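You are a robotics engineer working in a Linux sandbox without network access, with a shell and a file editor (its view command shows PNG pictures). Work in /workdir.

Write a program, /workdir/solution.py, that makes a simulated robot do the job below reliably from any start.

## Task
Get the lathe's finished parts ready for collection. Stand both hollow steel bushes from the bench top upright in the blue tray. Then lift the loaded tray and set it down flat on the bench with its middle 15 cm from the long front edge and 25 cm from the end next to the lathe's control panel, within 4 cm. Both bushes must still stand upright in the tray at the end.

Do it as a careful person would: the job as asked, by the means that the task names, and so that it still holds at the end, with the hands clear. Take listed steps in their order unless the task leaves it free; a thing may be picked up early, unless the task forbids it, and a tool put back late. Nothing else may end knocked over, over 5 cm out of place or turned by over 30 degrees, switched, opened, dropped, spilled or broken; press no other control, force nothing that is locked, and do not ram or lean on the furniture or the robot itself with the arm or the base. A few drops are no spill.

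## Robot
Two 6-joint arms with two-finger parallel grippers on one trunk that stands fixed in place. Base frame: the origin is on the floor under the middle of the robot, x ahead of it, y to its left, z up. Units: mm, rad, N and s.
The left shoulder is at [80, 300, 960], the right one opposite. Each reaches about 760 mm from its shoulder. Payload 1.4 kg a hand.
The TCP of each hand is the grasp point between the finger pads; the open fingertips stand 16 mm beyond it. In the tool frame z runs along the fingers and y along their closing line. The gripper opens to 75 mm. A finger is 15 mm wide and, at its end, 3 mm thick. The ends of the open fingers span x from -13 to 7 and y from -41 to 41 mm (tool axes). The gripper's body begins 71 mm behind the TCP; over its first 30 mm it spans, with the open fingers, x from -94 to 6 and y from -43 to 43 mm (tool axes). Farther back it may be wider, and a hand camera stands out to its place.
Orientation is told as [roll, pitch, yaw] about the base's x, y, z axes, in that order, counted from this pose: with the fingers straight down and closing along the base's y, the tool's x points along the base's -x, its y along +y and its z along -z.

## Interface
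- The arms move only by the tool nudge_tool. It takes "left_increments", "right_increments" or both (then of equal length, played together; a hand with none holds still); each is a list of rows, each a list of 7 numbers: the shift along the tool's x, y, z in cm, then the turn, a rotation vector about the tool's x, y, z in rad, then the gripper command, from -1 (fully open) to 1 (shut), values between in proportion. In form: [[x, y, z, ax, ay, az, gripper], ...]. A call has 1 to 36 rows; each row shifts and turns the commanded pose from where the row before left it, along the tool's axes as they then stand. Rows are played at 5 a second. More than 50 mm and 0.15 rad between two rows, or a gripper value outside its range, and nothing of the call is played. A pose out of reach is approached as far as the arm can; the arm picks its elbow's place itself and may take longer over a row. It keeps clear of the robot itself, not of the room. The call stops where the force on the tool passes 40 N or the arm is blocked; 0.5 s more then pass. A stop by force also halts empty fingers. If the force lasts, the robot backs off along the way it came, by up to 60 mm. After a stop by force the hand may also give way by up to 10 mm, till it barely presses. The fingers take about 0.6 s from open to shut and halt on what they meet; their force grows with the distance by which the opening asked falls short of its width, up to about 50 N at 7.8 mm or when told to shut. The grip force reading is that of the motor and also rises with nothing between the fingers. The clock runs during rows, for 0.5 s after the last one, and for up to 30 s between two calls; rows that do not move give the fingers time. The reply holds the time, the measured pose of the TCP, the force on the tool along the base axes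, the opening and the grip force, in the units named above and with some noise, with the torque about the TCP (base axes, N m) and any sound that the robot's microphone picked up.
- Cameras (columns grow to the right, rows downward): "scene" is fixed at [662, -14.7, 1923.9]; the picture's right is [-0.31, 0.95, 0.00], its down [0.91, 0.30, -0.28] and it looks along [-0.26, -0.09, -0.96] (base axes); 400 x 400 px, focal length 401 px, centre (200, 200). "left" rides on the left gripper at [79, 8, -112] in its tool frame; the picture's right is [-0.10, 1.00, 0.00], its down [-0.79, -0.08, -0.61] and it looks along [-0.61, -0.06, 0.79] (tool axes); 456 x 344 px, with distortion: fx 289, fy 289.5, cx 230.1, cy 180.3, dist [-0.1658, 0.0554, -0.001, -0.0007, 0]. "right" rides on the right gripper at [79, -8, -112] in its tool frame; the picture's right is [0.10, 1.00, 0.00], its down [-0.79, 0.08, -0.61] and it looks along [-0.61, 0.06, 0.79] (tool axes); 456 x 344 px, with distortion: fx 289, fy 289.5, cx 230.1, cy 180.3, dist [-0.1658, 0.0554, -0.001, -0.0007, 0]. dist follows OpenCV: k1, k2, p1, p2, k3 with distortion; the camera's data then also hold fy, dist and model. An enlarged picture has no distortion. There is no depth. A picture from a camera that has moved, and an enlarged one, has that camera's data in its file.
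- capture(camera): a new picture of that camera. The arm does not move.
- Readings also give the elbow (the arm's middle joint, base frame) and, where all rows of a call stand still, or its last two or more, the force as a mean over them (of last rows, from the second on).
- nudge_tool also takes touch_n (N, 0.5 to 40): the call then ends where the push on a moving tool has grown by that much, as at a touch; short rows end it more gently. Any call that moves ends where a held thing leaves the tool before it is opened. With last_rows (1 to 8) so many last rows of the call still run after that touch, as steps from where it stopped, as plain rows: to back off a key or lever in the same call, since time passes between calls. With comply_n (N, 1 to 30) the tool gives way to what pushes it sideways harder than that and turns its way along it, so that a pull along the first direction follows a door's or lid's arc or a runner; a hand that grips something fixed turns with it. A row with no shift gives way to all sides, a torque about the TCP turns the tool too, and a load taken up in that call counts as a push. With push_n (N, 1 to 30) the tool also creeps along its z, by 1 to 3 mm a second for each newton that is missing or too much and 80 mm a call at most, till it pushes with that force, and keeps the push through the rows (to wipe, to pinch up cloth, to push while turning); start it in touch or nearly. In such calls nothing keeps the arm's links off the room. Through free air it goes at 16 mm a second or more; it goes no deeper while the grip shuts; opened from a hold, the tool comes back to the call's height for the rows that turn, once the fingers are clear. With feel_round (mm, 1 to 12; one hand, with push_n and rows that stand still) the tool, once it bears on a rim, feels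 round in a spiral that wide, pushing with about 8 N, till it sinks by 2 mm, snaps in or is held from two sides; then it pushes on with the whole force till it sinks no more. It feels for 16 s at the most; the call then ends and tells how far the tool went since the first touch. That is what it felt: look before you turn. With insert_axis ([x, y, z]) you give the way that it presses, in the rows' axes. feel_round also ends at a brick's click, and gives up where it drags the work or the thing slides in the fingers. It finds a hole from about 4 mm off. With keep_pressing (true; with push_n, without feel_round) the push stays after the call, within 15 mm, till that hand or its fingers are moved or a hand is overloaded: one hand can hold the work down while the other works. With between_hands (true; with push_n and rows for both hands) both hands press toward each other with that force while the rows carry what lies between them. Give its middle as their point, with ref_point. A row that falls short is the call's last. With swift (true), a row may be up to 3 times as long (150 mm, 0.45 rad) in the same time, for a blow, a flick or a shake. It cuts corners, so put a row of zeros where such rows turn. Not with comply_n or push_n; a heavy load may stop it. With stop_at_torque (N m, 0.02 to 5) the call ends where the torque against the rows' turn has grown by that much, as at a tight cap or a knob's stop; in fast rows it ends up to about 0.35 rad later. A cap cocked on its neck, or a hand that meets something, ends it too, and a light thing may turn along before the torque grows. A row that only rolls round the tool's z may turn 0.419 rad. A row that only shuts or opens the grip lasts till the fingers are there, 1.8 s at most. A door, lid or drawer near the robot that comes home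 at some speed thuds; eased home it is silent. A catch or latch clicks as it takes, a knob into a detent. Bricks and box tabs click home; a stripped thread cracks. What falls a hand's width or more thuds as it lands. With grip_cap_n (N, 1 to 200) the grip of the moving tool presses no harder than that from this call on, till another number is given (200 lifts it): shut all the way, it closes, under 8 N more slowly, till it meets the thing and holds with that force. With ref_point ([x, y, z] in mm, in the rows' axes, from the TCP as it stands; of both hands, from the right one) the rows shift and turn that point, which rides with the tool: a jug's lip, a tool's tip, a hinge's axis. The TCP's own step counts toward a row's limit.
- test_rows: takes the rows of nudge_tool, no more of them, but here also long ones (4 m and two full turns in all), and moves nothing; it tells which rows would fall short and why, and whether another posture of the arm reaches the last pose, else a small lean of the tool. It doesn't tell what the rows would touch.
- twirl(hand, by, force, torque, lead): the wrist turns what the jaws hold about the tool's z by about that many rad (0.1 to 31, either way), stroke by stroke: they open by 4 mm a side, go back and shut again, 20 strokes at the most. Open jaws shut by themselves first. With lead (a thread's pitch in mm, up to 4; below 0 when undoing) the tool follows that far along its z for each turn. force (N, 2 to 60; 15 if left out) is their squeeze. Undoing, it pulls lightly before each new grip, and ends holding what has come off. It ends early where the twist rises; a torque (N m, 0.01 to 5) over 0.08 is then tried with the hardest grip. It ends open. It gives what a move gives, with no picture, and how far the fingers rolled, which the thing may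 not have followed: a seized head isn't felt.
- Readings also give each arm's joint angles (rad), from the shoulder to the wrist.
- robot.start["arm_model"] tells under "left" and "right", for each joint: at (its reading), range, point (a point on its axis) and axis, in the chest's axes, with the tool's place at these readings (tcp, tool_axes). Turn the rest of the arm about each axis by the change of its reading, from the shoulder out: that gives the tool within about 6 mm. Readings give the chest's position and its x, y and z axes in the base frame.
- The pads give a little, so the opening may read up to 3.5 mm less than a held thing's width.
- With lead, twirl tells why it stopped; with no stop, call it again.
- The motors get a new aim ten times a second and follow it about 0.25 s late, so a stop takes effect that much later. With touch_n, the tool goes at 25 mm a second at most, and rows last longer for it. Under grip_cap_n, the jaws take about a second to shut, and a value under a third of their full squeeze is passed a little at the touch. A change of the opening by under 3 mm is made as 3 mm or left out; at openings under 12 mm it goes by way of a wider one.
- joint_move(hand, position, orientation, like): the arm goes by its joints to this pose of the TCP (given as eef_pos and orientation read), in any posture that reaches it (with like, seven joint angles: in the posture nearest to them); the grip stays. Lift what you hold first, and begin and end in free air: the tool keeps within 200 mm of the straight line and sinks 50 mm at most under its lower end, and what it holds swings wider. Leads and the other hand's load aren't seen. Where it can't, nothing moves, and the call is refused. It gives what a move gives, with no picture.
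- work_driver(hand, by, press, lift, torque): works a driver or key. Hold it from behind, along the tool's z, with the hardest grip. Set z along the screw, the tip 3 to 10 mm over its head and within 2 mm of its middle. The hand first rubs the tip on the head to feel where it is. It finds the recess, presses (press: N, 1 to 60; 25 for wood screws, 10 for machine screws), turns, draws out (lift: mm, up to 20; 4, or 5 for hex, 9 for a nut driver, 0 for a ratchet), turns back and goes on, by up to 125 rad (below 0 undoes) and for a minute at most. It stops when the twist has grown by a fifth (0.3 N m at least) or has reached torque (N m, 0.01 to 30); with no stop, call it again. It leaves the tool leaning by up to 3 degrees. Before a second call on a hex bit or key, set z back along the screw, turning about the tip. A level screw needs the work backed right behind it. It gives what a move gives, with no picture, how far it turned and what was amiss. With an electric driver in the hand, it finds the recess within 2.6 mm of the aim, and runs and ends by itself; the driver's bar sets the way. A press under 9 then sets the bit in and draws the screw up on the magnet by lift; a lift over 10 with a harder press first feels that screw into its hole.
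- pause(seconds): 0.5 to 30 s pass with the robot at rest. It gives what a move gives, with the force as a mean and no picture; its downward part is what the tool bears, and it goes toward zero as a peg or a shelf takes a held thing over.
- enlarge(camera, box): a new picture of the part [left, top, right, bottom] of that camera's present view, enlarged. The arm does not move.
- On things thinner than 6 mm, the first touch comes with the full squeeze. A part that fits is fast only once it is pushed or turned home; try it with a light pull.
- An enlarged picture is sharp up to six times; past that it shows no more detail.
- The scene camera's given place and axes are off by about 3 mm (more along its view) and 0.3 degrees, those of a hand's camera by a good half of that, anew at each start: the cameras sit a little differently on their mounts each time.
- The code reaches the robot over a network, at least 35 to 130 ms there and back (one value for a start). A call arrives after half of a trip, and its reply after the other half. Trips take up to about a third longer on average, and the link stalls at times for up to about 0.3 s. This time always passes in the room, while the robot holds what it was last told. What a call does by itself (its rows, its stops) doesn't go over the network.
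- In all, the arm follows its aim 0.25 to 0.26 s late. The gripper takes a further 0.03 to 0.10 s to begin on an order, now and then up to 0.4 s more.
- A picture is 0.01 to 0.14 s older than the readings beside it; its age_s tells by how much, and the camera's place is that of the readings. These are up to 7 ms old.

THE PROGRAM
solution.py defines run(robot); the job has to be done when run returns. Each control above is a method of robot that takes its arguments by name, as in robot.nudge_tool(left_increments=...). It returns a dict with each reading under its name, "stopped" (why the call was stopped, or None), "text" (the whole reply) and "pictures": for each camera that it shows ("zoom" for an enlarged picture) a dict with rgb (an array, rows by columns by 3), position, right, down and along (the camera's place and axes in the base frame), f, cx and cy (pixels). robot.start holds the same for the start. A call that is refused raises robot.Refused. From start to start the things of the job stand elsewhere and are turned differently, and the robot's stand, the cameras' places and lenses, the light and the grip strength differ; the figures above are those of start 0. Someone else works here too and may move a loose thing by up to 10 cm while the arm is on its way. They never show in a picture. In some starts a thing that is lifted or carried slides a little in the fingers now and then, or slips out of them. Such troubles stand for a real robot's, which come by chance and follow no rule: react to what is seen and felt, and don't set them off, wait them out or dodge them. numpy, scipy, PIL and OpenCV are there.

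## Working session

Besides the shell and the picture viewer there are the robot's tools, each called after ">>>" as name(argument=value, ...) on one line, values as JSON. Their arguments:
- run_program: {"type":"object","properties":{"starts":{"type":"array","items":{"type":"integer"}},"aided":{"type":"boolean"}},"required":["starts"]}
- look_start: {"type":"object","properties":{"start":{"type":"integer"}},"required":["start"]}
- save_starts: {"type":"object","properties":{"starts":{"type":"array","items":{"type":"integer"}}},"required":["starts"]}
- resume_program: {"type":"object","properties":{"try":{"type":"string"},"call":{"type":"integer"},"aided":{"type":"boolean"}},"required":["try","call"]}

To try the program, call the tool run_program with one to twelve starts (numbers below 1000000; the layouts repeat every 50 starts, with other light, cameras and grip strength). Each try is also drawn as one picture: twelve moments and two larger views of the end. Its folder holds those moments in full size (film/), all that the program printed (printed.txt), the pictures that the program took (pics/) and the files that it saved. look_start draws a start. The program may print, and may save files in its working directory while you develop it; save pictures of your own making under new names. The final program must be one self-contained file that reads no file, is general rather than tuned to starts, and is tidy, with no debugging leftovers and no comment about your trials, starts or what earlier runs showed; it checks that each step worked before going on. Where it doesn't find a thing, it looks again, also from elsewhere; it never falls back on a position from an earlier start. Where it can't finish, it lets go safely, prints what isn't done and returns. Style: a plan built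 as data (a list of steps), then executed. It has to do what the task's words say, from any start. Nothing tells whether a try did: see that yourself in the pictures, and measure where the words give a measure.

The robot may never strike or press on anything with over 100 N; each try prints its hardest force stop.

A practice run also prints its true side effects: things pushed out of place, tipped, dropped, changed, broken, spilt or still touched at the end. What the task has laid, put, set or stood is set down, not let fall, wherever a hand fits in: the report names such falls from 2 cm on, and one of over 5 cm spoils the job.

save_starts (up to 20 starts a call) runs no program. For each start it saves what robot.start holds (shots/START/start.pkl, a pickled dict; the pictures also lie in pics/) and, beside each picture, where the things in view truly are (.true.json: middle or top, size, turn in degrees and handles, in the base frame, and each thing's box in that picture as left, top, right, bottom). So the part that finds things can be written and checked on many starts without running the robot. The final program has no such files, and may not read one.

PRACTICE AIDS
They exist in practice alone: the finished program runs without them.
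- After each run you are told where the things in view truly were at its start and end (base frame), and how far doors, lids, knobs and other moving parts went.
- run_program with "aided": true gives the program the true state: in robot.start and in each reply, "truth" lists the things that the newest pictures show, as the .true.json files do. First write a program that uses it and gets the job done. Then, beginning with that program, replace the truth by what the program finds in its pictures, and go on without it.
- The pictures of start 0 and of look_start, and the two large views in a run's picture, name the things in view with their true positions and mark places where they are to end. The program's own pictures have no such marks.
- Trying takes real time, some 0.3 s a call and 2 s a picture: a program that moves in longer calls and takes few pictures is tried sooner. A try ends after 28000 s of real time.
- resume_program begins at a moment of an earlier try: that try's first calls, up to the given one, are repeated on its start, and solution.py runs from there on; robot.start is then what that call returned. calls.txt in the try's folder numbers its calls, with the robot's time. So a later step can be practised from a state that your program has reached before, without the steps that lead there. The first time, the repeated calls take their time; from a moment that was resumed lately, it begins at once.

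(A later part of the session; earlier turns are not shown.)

View /workdir/pics/m0.png

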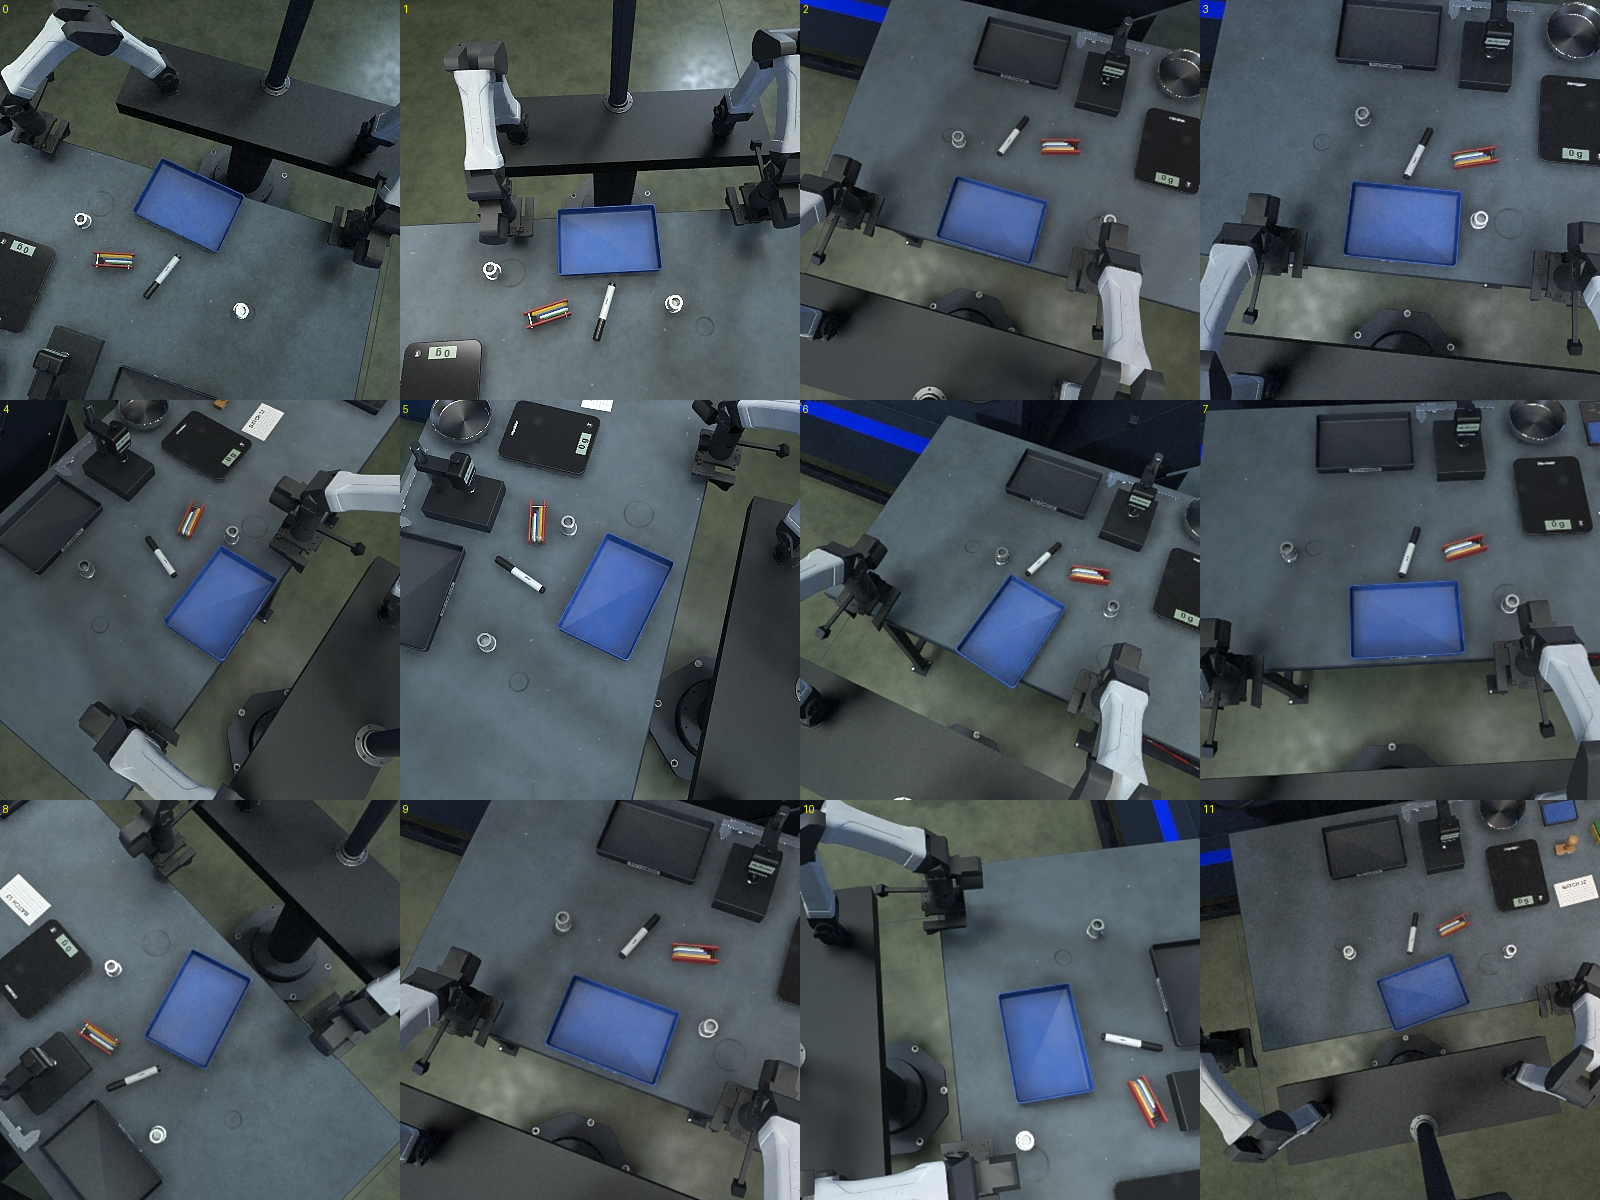

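View /workdir/pics/m12.png

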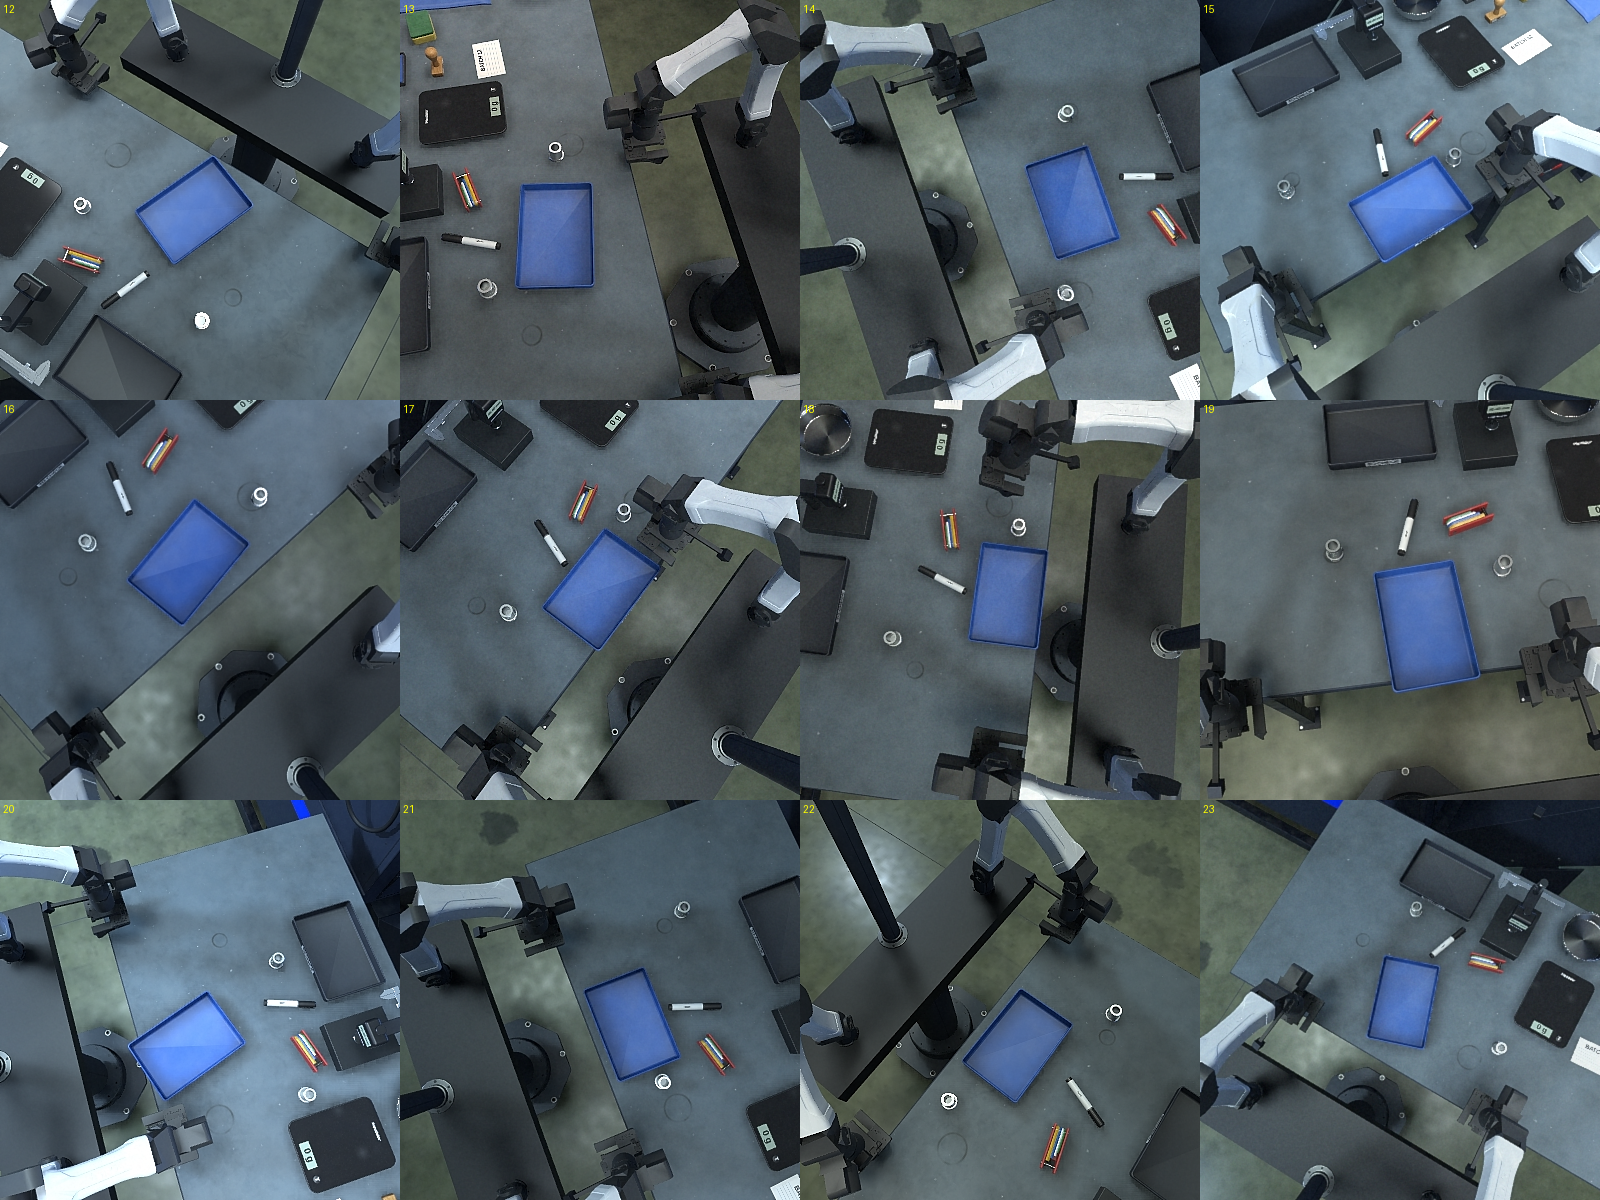

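View /workdir/pics/m24.png

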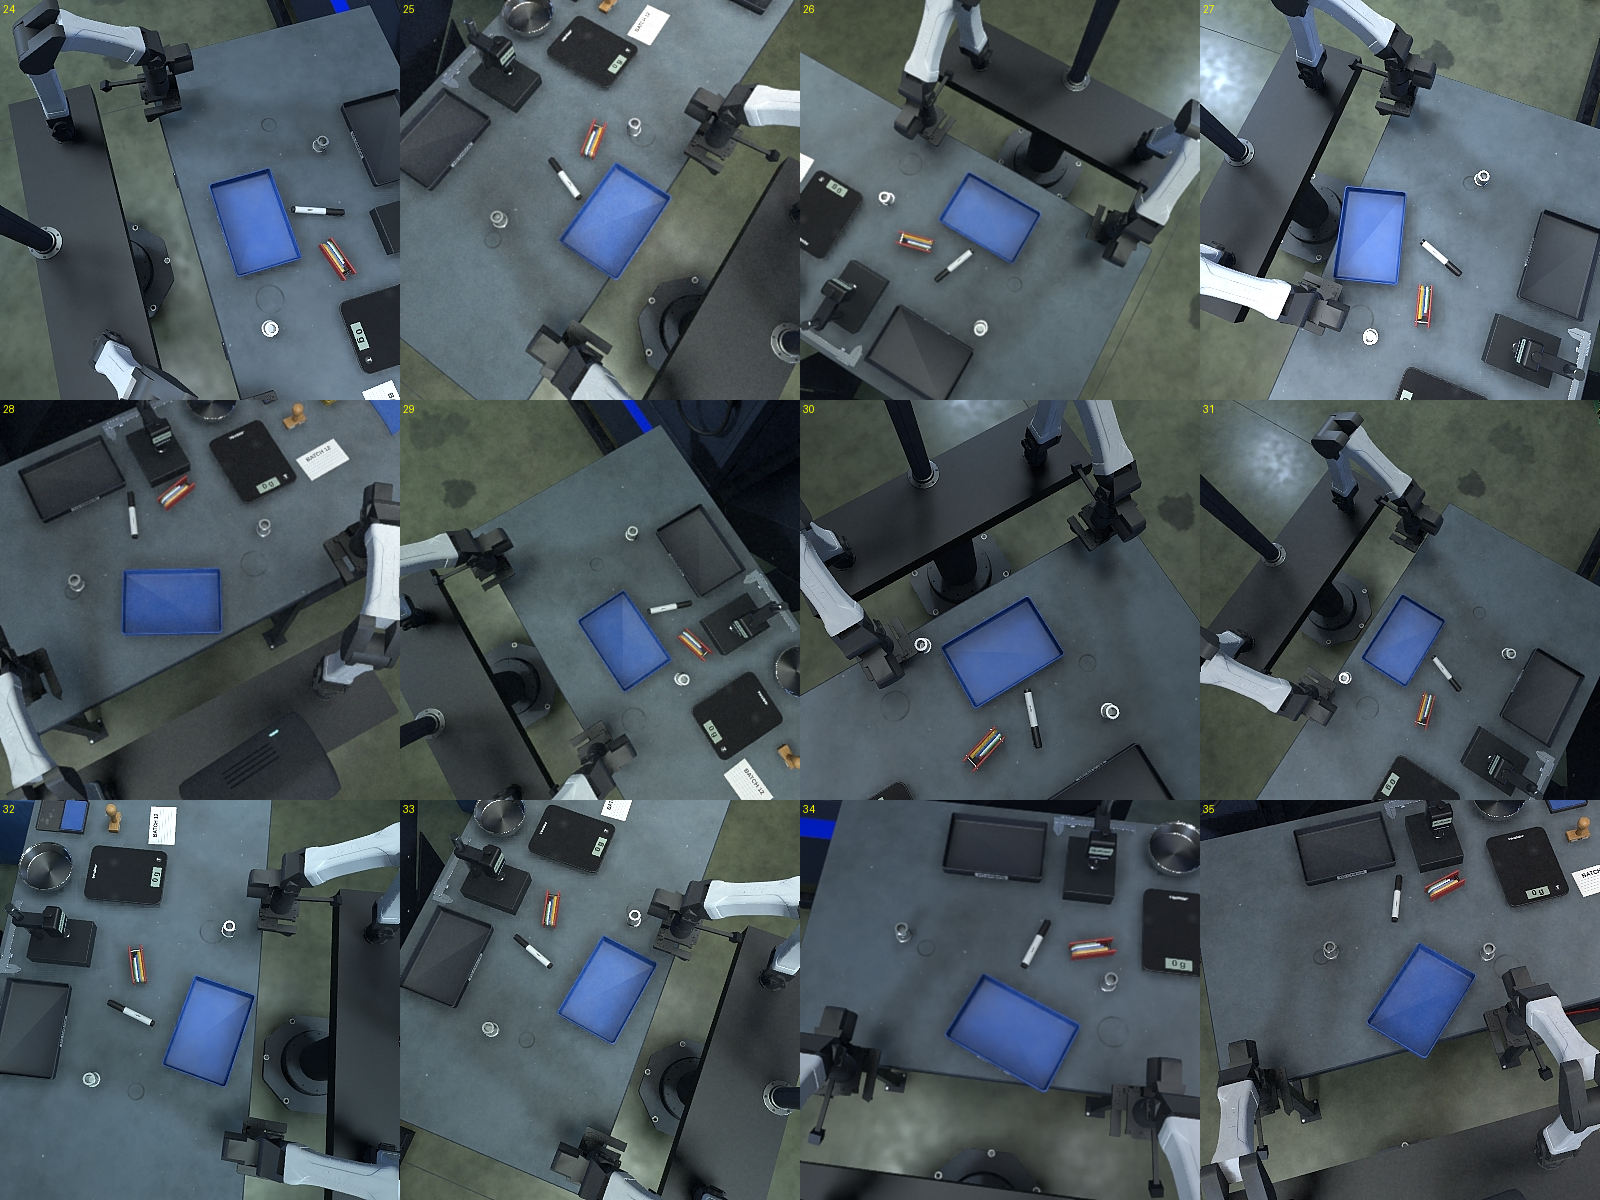

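View /workdir/pics/m36.png

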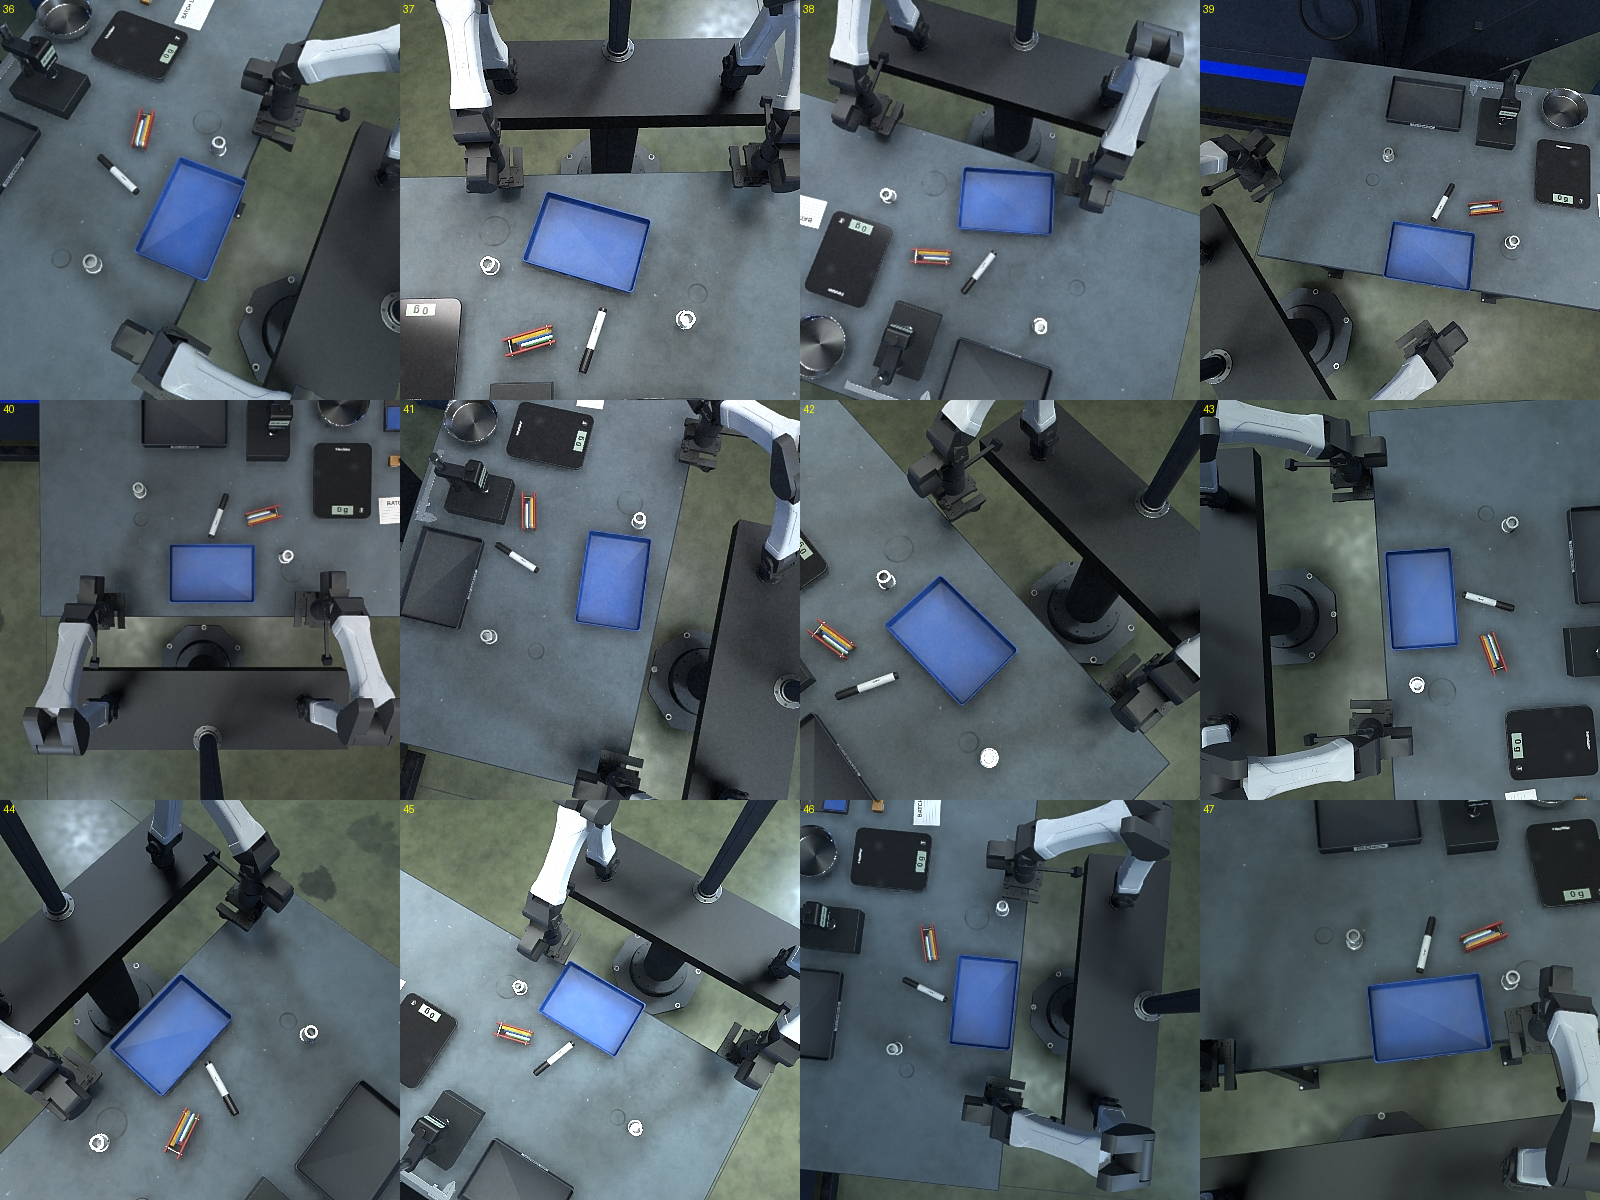

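>>> look_start(start=39)

```text
time: 0.0
left_eef_pos: [292.1, 377.9, 884.7]
left_orientation: [0.005, 0.0, -0.007]
left_contact_force: [0.9, -0.6, -0.2]
left_torque: [0.02, 0.02, -0.03]
left_grip_width: 75.0
left_gripper_force: 0.0
left_joint angles: [-0.271, 0.127, 0.0, 2.079, 0.934, 1.576, -0.278]
left_elbow: [111.2, 314.0, 1222.0]
right_eef_pos: [398.4, -299.6, 883.9]
right_orientation: [-0.007, -0.005, 0.01]
right_contact_force: [-0.4, -0.3, 0.0]
right_torque: [-0.02, -0.03, 0.0]
right_grip_width: 75.0
right_gripper_force: 0.0
right_joint angles: [0.005, 0.468, 0.0, 1.627, 1.04, 1.576, -0.005]
right_elbow: [199.0, -299.0, 1196.0]
chest position: [-0.1, 0.0, 960.0]
chest axes: [[1.0, 0.0, 0.0], [0.0, 1.0, 0.0], [0.0, 0.0, 1.0]]
pictures: runs/005_start39/pics/000_scene.png, runs/005_start39/pics/000_right.png, runs/005_start39/pics/000_left.png
```

View /workdir/runs/005_start39/pics/000_scene.png

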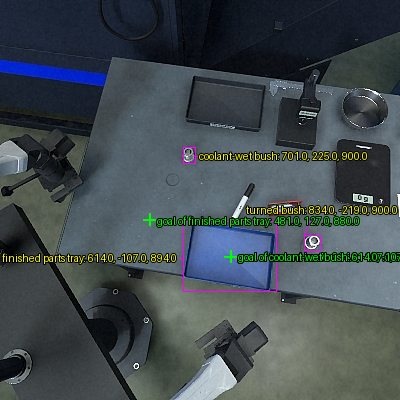

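```bash
cd /workdir; cat > dev.py <<'E'
import pickle,json,numpy as np,cv2
from PIL import Image,ImageDraw
def start(s): return pickle.load(open(f'shots/{s}/start.pkl','rb'))
def truth(s):
    d={}
    for c in ('scene','left','right'):
        for a in json.load(open(f'shots/{s}/pics/000_{c}.true.json'))['things']:
            if a['name']=='finished parts tray' and 'top' in a: continue
            d.setdefault(a['name'],a)
    return d
def proj(p,P):
    d=np.asarray(P,float)-p['position']
    z=d@p['along']; x=d@p['right']/z; y=d@p['down']/z
    if 'dist' in p:
        k1,k2,p1,p2,k3=p['dist']; r=x*x+y*y; g=1+k1*r+k2*r*r+k3*r**3
        x,y=x*g+2*p1*x*y+p2*(r+2*x*x), y*g+p1*(r+2*y*y)+2*p2*x*y
    return np.stack([p['cx']+p['f']*x,p['cy']+p.get('fy',p['f'])*y],-1)
def ortho(p,z,x0,x1,y0,y1,res):
    X,Y=np.meshgrid(np.arange(x1,x0,-res),np.arange(y1,y0,-res),indexing='ij')
    uv=proj(p,np.stack([X,Y,np.full(X.shape,z)],-1)).astype(np.float32)-0.5
    return cv2.remap(p['rgb'],uv[...,0],uv[...,1],cv2.INTER_CUBIC)
def sheet(ims,out,n):
    h=max(i.shape[0] for i in ims); w=max(i.shape[1] for i in ims)
    M=np.zeros((h*((len(ims)+n-1)//n),w*n,3),np.uint8)
    for k,i in enumerate(ims): M[h*(k//n):h*(k//n)+i.shape[0],w*(k%n):w*(k%n)+i.shape[1]]=i
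    Image.fromarray(M).save(out)
E
python3 -c "
from dev import *
ims=[]
for s in (21,23,29,40,42,46):
    p=start(s)['pictures']['scene']; t=truth(s); b=t['inspection bench']['top']
    im=ortho(p,880,b[0]-450,b[0]+450,b[1]+0,b[1]+900,1.8)
    for dx in (340,360):
        cv2.rectangle(im,(int((900-450-dx)/1.8),int((450-dx)/1.8)),(500,int((450+dx)/1.8)),(255,0,0) if dx==340 else (0,255,0),1)
    ims.append(im)
sheet(ims,'pics/o.png',3)
"
```

```text
(no output)
```

View /workdir/pics/o.png

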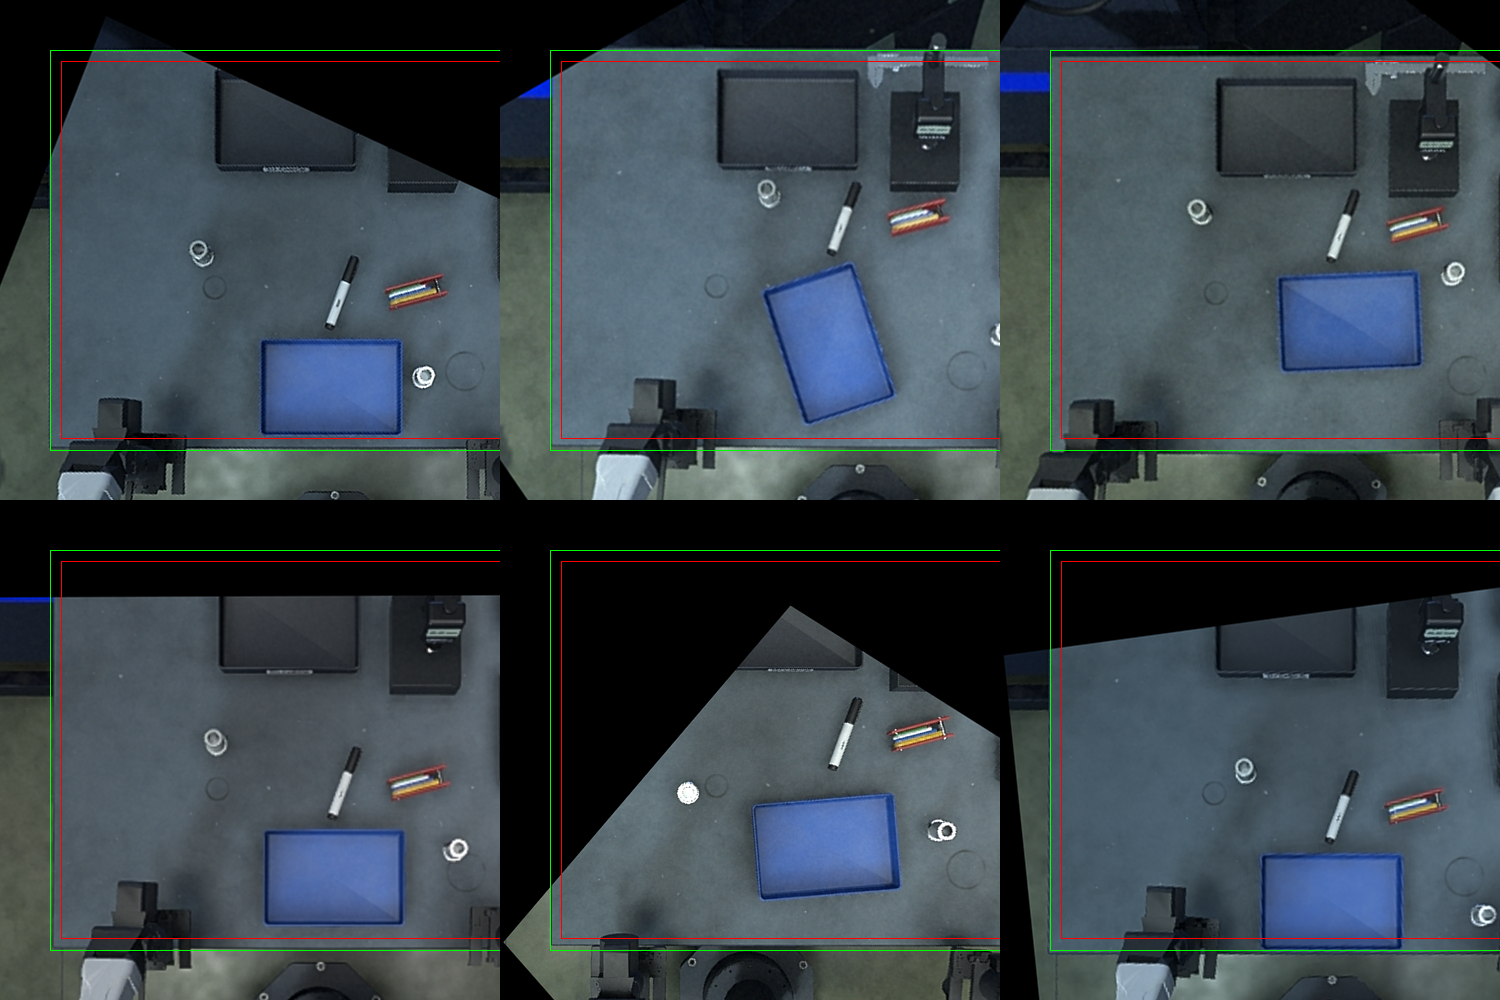

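```bash
cd /workdir; mkdir -p exp; cat > exp/base.py <<'E'
import numpy as np, cv2, pickle, time
from scipy.spatial.transform import Rotation as Rot
from PIL import Image
np.set_printoptions(precision=3, suppress=True, linewidth=160)
R0=np.diag([-1.,1,-1])
def rv(v): return Rot.from_rotvec(np.asarray(v,float)).as_matrix()
def ori(yaw,pitch,roll=0.):
    "degrees; pitch leans the fingers forward"
    return rv([0,0,np.radians(yaw)])@rv([0,-np.radians(pitch),0])@R0@rv([0,0,np.radians(roll)])
def pose(r,h): return np.array(r[h+'_eef_pos'],float), Rot.from_euler('xyz',r[h+'_orientation']).as_matrix()@R0
class Bot:
    def __init__(s,robot):
        s.robot=robot; s.r=robot.start; s.g={'left':-1.,'right':-1.}; s.log=[]
    def keep(s,r,tag):
        s.r=r; s.log.append((tag,r)); return r
    def rows(s,h,p,R,step=30,ang=0.12):
        p0,Ra=pose(s.r,h); w=Rot.from_matrix(Ra.T@R).as_rotvec()
        n=int(max(1,np.ceil(np.linalg.norm(p-p0)/step),np.ceil(np.linalg.norm(w)/ang)))
        out=[]
        for i in range(n):
            Ri=Ra@rv(w*i/n)
            out.append([*map(float,Ri.T@(p-p0)/n/10),*map(float,w/n),s.g[h]])
        return out
    def go(s,h,p,R=None,step=30,tag='',**k):
        p=np.array(p,float)
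        if R is None: R=pose(s.r,h)[1]
        rows=s.rows(h,p,R,step)
        for i in range(0,len(rows),36):
            r=s.keep(s.robot.nudge_tool(**{h+'_increments':rows[i:i+36]},**k),tag)
            if r['stopped']: break
        q,Q=pose(r,h)
        print(f"{tag} {h} t={r['time']} want {p} err {q-p} rot {np.degrees(Rot.from_matrix(Q@R.T).as_rotvec())} F {r[h+'_contact_force']} q {r[h+'_joint angles']} stop {r['stopped']}")
        return r
    def grip(s,h,g,n=1,**k):
        s.g[h]=g
        r=s.keep(s.robot.nudge_tool(**{h+'_increments':[[0,0,0,0,0,0,g]]*n},**k),'grip')
        print('grip',h,r[h+'_grip_width'],r[h+'_gripper_force'],r[h+'_contact_force'],r['stopped']); return r
    def cap(s,c,tag='cap'):
        r=s.robot.capture(camera=c); s.log.append((tag,r)); return r['pictures'][c]
    def zoom(s,c,box,tag='zoom'):
        r=s.robot.enlarge(camera=c,box=box); s.log.append((tag,r)); return r['pictures']['zoom']
    def save(s):
        pickle.dump([(t,dict(r)) for t,r in s.log],open('log.pkl','wb'))
def thing(r,name):
    for a in r.get('truth',[]):
        if name in a['name'] and 'centre' in a: return a
E
cat > exp/e1.py <<'E'
def run(robot):
    b=Bot(robot)
    print(robot.start.get('truth'))
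    r=b.go('left',[330,300,1020],ori(0,0))
    print(r['text']); print({k:type(v) for k,v in r.items()}, list(r['pictures']))
    b.go('left',[520,150,1020],ori(-20,45))
    b.go('left',[520,150,1020],ori(-20,45))
    b.go('right',[330,-300,1020],ori(0,0))
    b.go('right',[400,-130,1080],ori(85,35))
    b.cap('right'); b.cap('left'); b.cap('scene')
    b.go('left',[520,100,945],ori(-25,45))
    b.go('right',[420,-150,1000],ori(85,35))
    b.cap('right'); b.cap('left')
    r=robot.enlarge(camera='scene',box=[240,270,306,336]); print(r['text']); print({k:(v if k!='rgb' else v.shape) for k,v in r['pictures']['zoom'].items()}, list(r))
    r=robot.enlarge(camera='left',box=[150,100,310,260]); print({k:(v if k!='rgb' else v.shape) for k,v in r['pictures']['zoom'].items()})
    r=robot.test_rows(left_increments=[[0,0,30,0,0,0,-1]]); print(r['text'])
    b.save()
E
cat exp/base.py exp/e1.py > solution.py
```

```text
(no output)
```

>>> run_program(starts=[1], aided=true)

```text
start 1: the program ran to its end; ended at 14 s after 15 calls; force stops 0; side effects: none; picture: runs/006_start1/film.png
truly, at the start (base frame, mm): turned bush middle [467.0, -342.0, 900.0], turned -106.0 degrees; finished parts tray top [404.0, -60.0, 882.0], turned -90.0 degrees; coolant-wet bush middle [567.0, 83.0, 900.0], turned 58.0 degrees; finished parts tray middle [404.0, -60.0, 894.0], turned -90.0 degrees; inspection bench top [690.0, -360.0, 880.0], turned -90.0 degrees; hex key set middle [574.0, -210.0, 894.0], turned -75.0 degrees; marker pen middle [574.0, -80.0, 889.0], turned -20.0 degrees; parts scale tare button middle [644.0, -495.0, 899.0], slid to -0.0 (shut 0.0, open 2.0); parts scale middle [730.0, -440.0, 889.0], turned -90.0 degrees
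truly, at the end (base frame, mm): turned bush middle [467.0, -342.0, 900.0], turned -106.0 degrees; finished parts tray top [404.0, -60.0, 882.0], turned -90.0 degrees; coolant-wet bush middle [521.0, 24.0, 900.0], turned 61.0 degrees; finished parts tray middle [404.0, -60.0, 894.0], turned -90.0 degrees; inspection bench top [690.0, -360.0, 880.0], turned -90.0 degrees; hex key set middle [574.0, -210.0, 894.0], turned -75.0 degrees; marker pen middle [574.0, -80.0, 889.0], turned -20.0 degrees; inspection tray middle [910.0, 20.0, 894.0], turned -90.0 degrees; parts scale tare button middle [644.0, -495.0, 899.0], slid to -0.0 (shut 0.0, open 2.0); comparator plunger middle [843.0, -220.0, 1023.0], slid to -0.0 (shut 0.0, open 7.0); parts scale middle [730.0, -440.0, 889.0], turned -90.0 degrees
truly, parts that move: parts scale tare button slides from 0 (shut) to 2 (open) mm: -0 at the start, -0 to -0 on the way, -0 at the end; comparator plunger slides from 0 (shut) to 7 (open) mm: -0 at the start, -0 to -0 on the way, -0 at the end
'left_eef_pos': <class 'list'>, 'left_orientation': <class 'list'>, 'left_contact_force': <class 'list'>, 'left_torque': <class 'list'>, 'left_grip_width': <class 'float'>, 'left_gripper_force': <class 'float'>, 'left_joint angles': <class 'list'>, 'left_elbow': <class 'list'>, 'right_eef_pos': <class 'list'>, 'right_orientation': <class 'list'>, 'right_contact_force': <class 'list'>, 'right_torque': <class 'list'>, 'right_grip_width': <class 'float'>, 'right_gripper_force': <class 'float'>, 'right_joint angles': <class 'list'>, 'right_elbow': <class 'list'>, "left joints allow a turn about the tool's z of": <class 'list'>, 'chest position': <class 'list'>, 'chest axes': <class 'list'>, 'truth': <class 'list'>, 'pictures': <class 'dict'>}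 []
 left t=4.2 want [ 520.  150. 1020.] err [-0.3  1.9  5.1] rot [ 0.311 -0.211  0.483] F [4.5, -0.4, 3.3] q [0.307, 0.278, 0.0, 1.487, 0.592, 1.55, -0.028] stop None
 left t=5.0 want [ 520.  150. 1020.] err [0.4 0.6 1. ] rot [ 0.16  -0.034  0.051] F [2.1, 0.7, 1.7] q [0.307, 0.281, 0.0, 1.497, 0.578, 1.543, -0.03] stop None
 right t=6.6 want [ 330. -300. 1020.] err [-0.9  0.4 -0.7] rot [ 0.172 -0.229  0.   ] F [-5.4, -0.4, -2.7] q [0.0, 0.164, 0.0, 1.492, 1.482, 1.567, 0.0] stop None
 right t=10.1 want [ 400. -130. 1080.] err [ 1.5 -2.2  1.7] rot [-0.307 -0.303 -0.489] F [3.1, 0.6, 3.4] q [0.316, 0.318, 0.0, 1.068, 1.482, 1.025, -1.084] stop None
 left t=11.8 want [520. 100. 945.] err [ 1.2 -2.   2.2] rot [-0.185 -0.204 -0.349] F [-1.7, 1.0, 1.1] q [0.407, 0.38, 0.0, 1.662, 0.309, 1.545, -0.024] stop None
 right t=13.0 want [ 420. -150. 1000.] err [-0.6  3.  -0.4] rot [-0.192  0.347  0.142] F [3.5, 1.3, 3.1] q [0.26, 0.307, 0.0, 1.417, 1.192, 1.002, -1.159] stop None
6.06 times; it has an f, cx and cy of its own
{'position': array([ 702.9,  -91. , 1806.8]), 'right': array([0.052, 0.999, 0.   ]), 'down': array([ 0.914, -0.047, -0.403]), 'along': array([-0.403,  0.021, -0.915]), 'f': 2325.8, 'cx': -242.4, 'cy': -424.2, 'age_s': 0.046, 'rgb': (400, 400, 3)} ['stopped', 'text', '6.06 times; it has an f, cx and cy of its own', 'truth', 'pictures']
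{'position': array([401.8, 162.7, 970.3]), 'right': array([0.49 , 0.869, 0.069]), 'down': array([ 0.075, -0.12 ,  0.99 ]), 'along': array([ 0.869, -0.479, -0.124]), 'f': 611.3, 'cx': 228.0, 'cy': 173.7, 'age_s': 0.029, 'rgb': (347, 456, 3)}
left hand would fall short: row 1 (row 1: the arm is stretched; short by 53.0 mm and 0.0 rad; no clear posture reaches the last pose from here)
```

```bash
cd /workdir; ls runs/006_start1 runs/006_start1/*; head -c 2500 runs/006_start1/printed.txt | tail -c 1300; cat runs/006_start1/calls.txt | cut -c1-200
```

```text
runs/006_start1/calls.txt
runs/006_start1/film.png
runs/006_start1/log.pkl
runs/006_start1/printed.txt
runs/006_start1/solution.py

runs/006_start1:
calls.txt
film
film.png
log.pkl
pics
printed.txt
solution.py

runs/006_start1/film:
00_0s.png
01_0s.png
02_7s.png
03_7s.png
04_7s.png
05_7s.png
06_10s.png
07_10s.png
08_10s.png
09_10s.png
10_14s.png
11_14s.png

runs/006_start1/pics:
000_left.json
000_left.png
000_right.json
000_right.png
000_scene.json
000_scene.png
007_right.json
007_right.png
008_left.json
008_left.png
009_scene.json
009_scene.png
012_right.json
012_right.png
013_left.json
013_left.png
014_zoom.json
014_zoom.png
015_zoom.json
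015_zoom.png
], 'yaw': -90.0, 'tilt': 0, 'foot_top_z': [880.0, 898.0]}]
 left t=1.6 want [ 330.  300. 1020.] err [-0.7  0.  -1.4] rot [-0.229 -0.     0.115] F [-6.1, -0.6, -3.5] q [-0.002, 0.168, 0.0, 1.489, 1.484, 1.567, -0.002] stop None
time: 1.6
left_eef_pos: [329.3, 300.0, 1018.6]
left_orientation: [-0.004, 0.0, 0.002]
left_contact_force: [-6.1, -0.6, -3.5]
left_torque: [0.01, -0.08, 0.01]
left_grip_width: 75.1
left_gripper_force: 0.1
left_joint angles: [-0.002, 0.168, 0.0, 1.489, 1.484, 1.567, -0.002]
left_elbow: [124.0, 300.0, 1220.0]
right_eef_pos: [306.8, -300.1, 884.4]
right_orientation: [0.007, -0.005, 0.0]
right_contact_force: [0.7, -0.2, 0.0]
right_torque: [0.0, -0.01, 0.01]
right_grip_width: 75.1
right_gripper_force: 0.1
right_joint angles: [-0.005, 0.138, 0.0, 2.065, 0.932, 1.564, -0.005]
right_elbow: [116.9, -300.0, 1221.0]
left joints allow a turn about the tool's z of: [2.094, -2.094]
chest position: [-0.0, -0.1, 960.1]
chest axes: [[1.0, 0.0, 0.0], [0.0, 1.0, 0.0], [0.0, 0.0, 1.0]]
{'stopped': <class 'NoneType'>, 'text': <class 'str'>, 'time': <class 'float'>, 'left_eef_pos': <class 'list'>, 'left_orientation': <class 'list'>, 'left_contact_force': <class 'list'>, 'left_torque': <class 'list'>, 'left_grip_width': <class 'float'>, 'left_gripper_force': <class 'float'>, 'left1 1.6 s nudge_tool
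2 4.2 s nudge_tool
3 5.0 s nudge_tool
4 6.6 s nudge_tool
5 10.1 s nudge_tool
6 10.2 s capture
7 10.3 s capture
8 10.4 s capture
9 11.8 s nudge_tool
10 13.0 s nudge_tool
11 13.2 s capture
12 13.3 s capture
13 13.4 s enlarge
14 13.5 s enlarge
15 13.6 s test_rows
```

View /workdir/runs/006_start1/film.png

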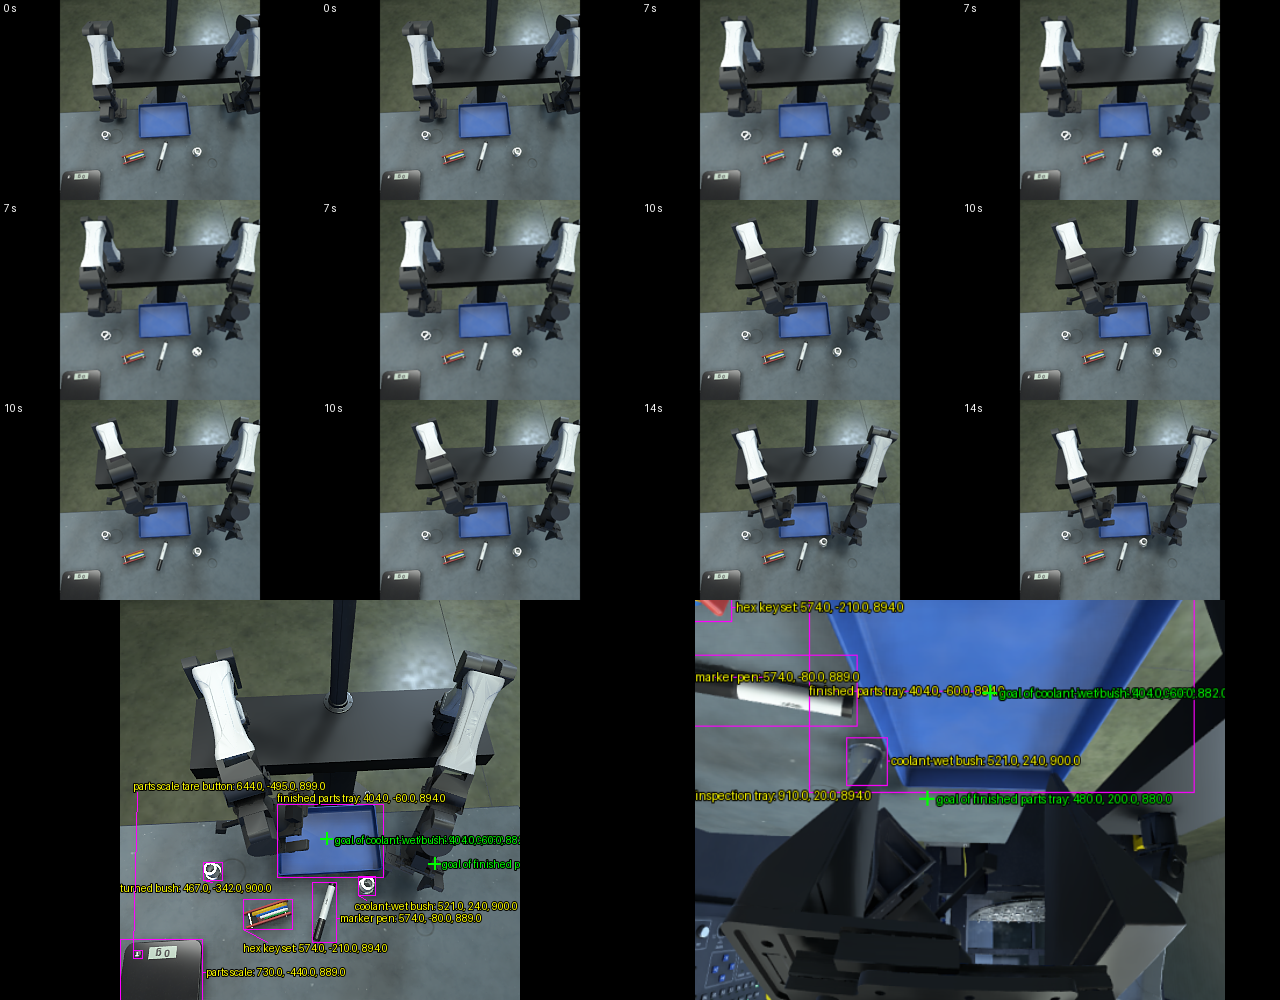

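```bash
cd /workdir; python3 -c "
from dev import *
d='runs/006_start1/pics/'
ims=[np.array(Image.open(d+n+'.png').convert('RGB')) for n in ('007_right','008_left','012_right','013_left','014_zoom','015_zoom')]
ims=[(255*(i/255.)**0.7).astype(np.uint8)[::-1,::-1] for i in ims]
sheet(ims,'pics/o.png',3)"
```

```text
(no output)
```

View /workdir/pics/o.png

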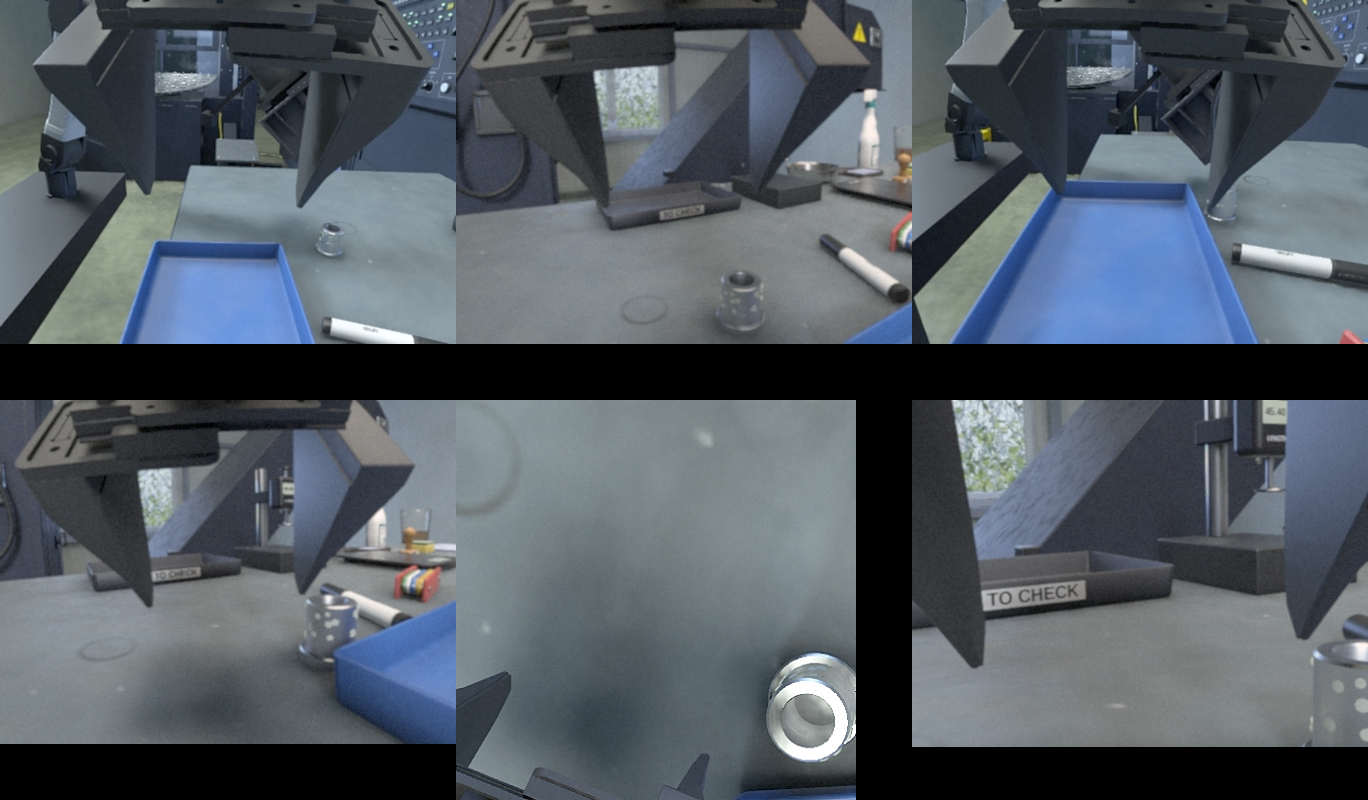

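```bash
cd /workdir; cat >> exp/base.py <<'E'
def proj(p,P):
    d=np.asarray(P,float)-p['position']
    z=d@p['along']; x=d@p['right']/z; y=d@p['down']/z
    if p.get('dist') is not None:
        k1,k2,p1,p2,k3=p['dist']; r=x*x+y*y; g=1+k1*r+k2*r*r+k3*r**3
        x,y=x*g+2*p1*x*y+p2*(r+2*x*x), y*g+p1*(r+2*y*y)+2*p2*x*y
    return np.stack([p['cx']+p['f']*x,p['cy']+p.get('fy',p['f'])*y],-1)
def zoom_at(b,P,half,tag='zoom'):
    u,v=proj(b.robot.start['pictures']['scene'],P)
    u=np.clip(u,half,400-half); v=np.clip(v,half,400-half)
    return b.zoom('scene',[int(u-half),int(v-half),int(u-half)+2*half,int(v-half)+2*half],tag)
E
cat > exp/e2.py <<'E'
def run(robot):
    b=Bot(robot); L='left'
    b.go(L,[330,300,1020],ori(0,0))
    b.go(L,[640,200,1000],ori(-10,60))
    b.go(L,[680,200,1000],ori(-10,90))
    p,R=pose(b.r,L); zoom_at(b,p-R[:,2]*110,60,'z1')
    b.go(L,[680,200,1000],ori(-10,90,90))
    p,R=pose(b.r,L); zoom_at(b,p-R[:,2]*110,60,'z2')
    b.grip(L,1)
    p,R=pose(b.r,L); zoom_at(b,p-R[:,2]*50,34,'z3')
    b.go(L,[680,200,1000],ori(-10,90,0))
    p,R=pose(b.r,L); zoom_at(b,p-R[:,2]*50,34,'z4')
    b.grip(L,-1)
    for pitch,roll in ((0,0),(40,0),(55,0),(65,0),(75,0),(85,0),(85,90),(75,90),(75,-90),(75,45),(75,-45)):
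        P=np.array([690 if pitch>50 else 600 if pitch else 430,300,990.])
        b.go(L,P,ori(0,pitch,roll),tag=f'pitch {pitch} roll {roll}')
        b.cap('left',f'air{pitch}_{roll}')
        b.go(L,P-[0,0,115],ori(0,pitch,roll),step=5,touch_n=6,tag='   touch')
        print('     z',b.r['left_eef_pos'])
        b.cap('left',f'touch{pitch}_{roll}')
        b.go(L,P,ori(0,pitch,roll),tag='   up')
    b.save()
E
cat exp/base.py exp/e2.py > solution.py
```

```text
(no output)
```

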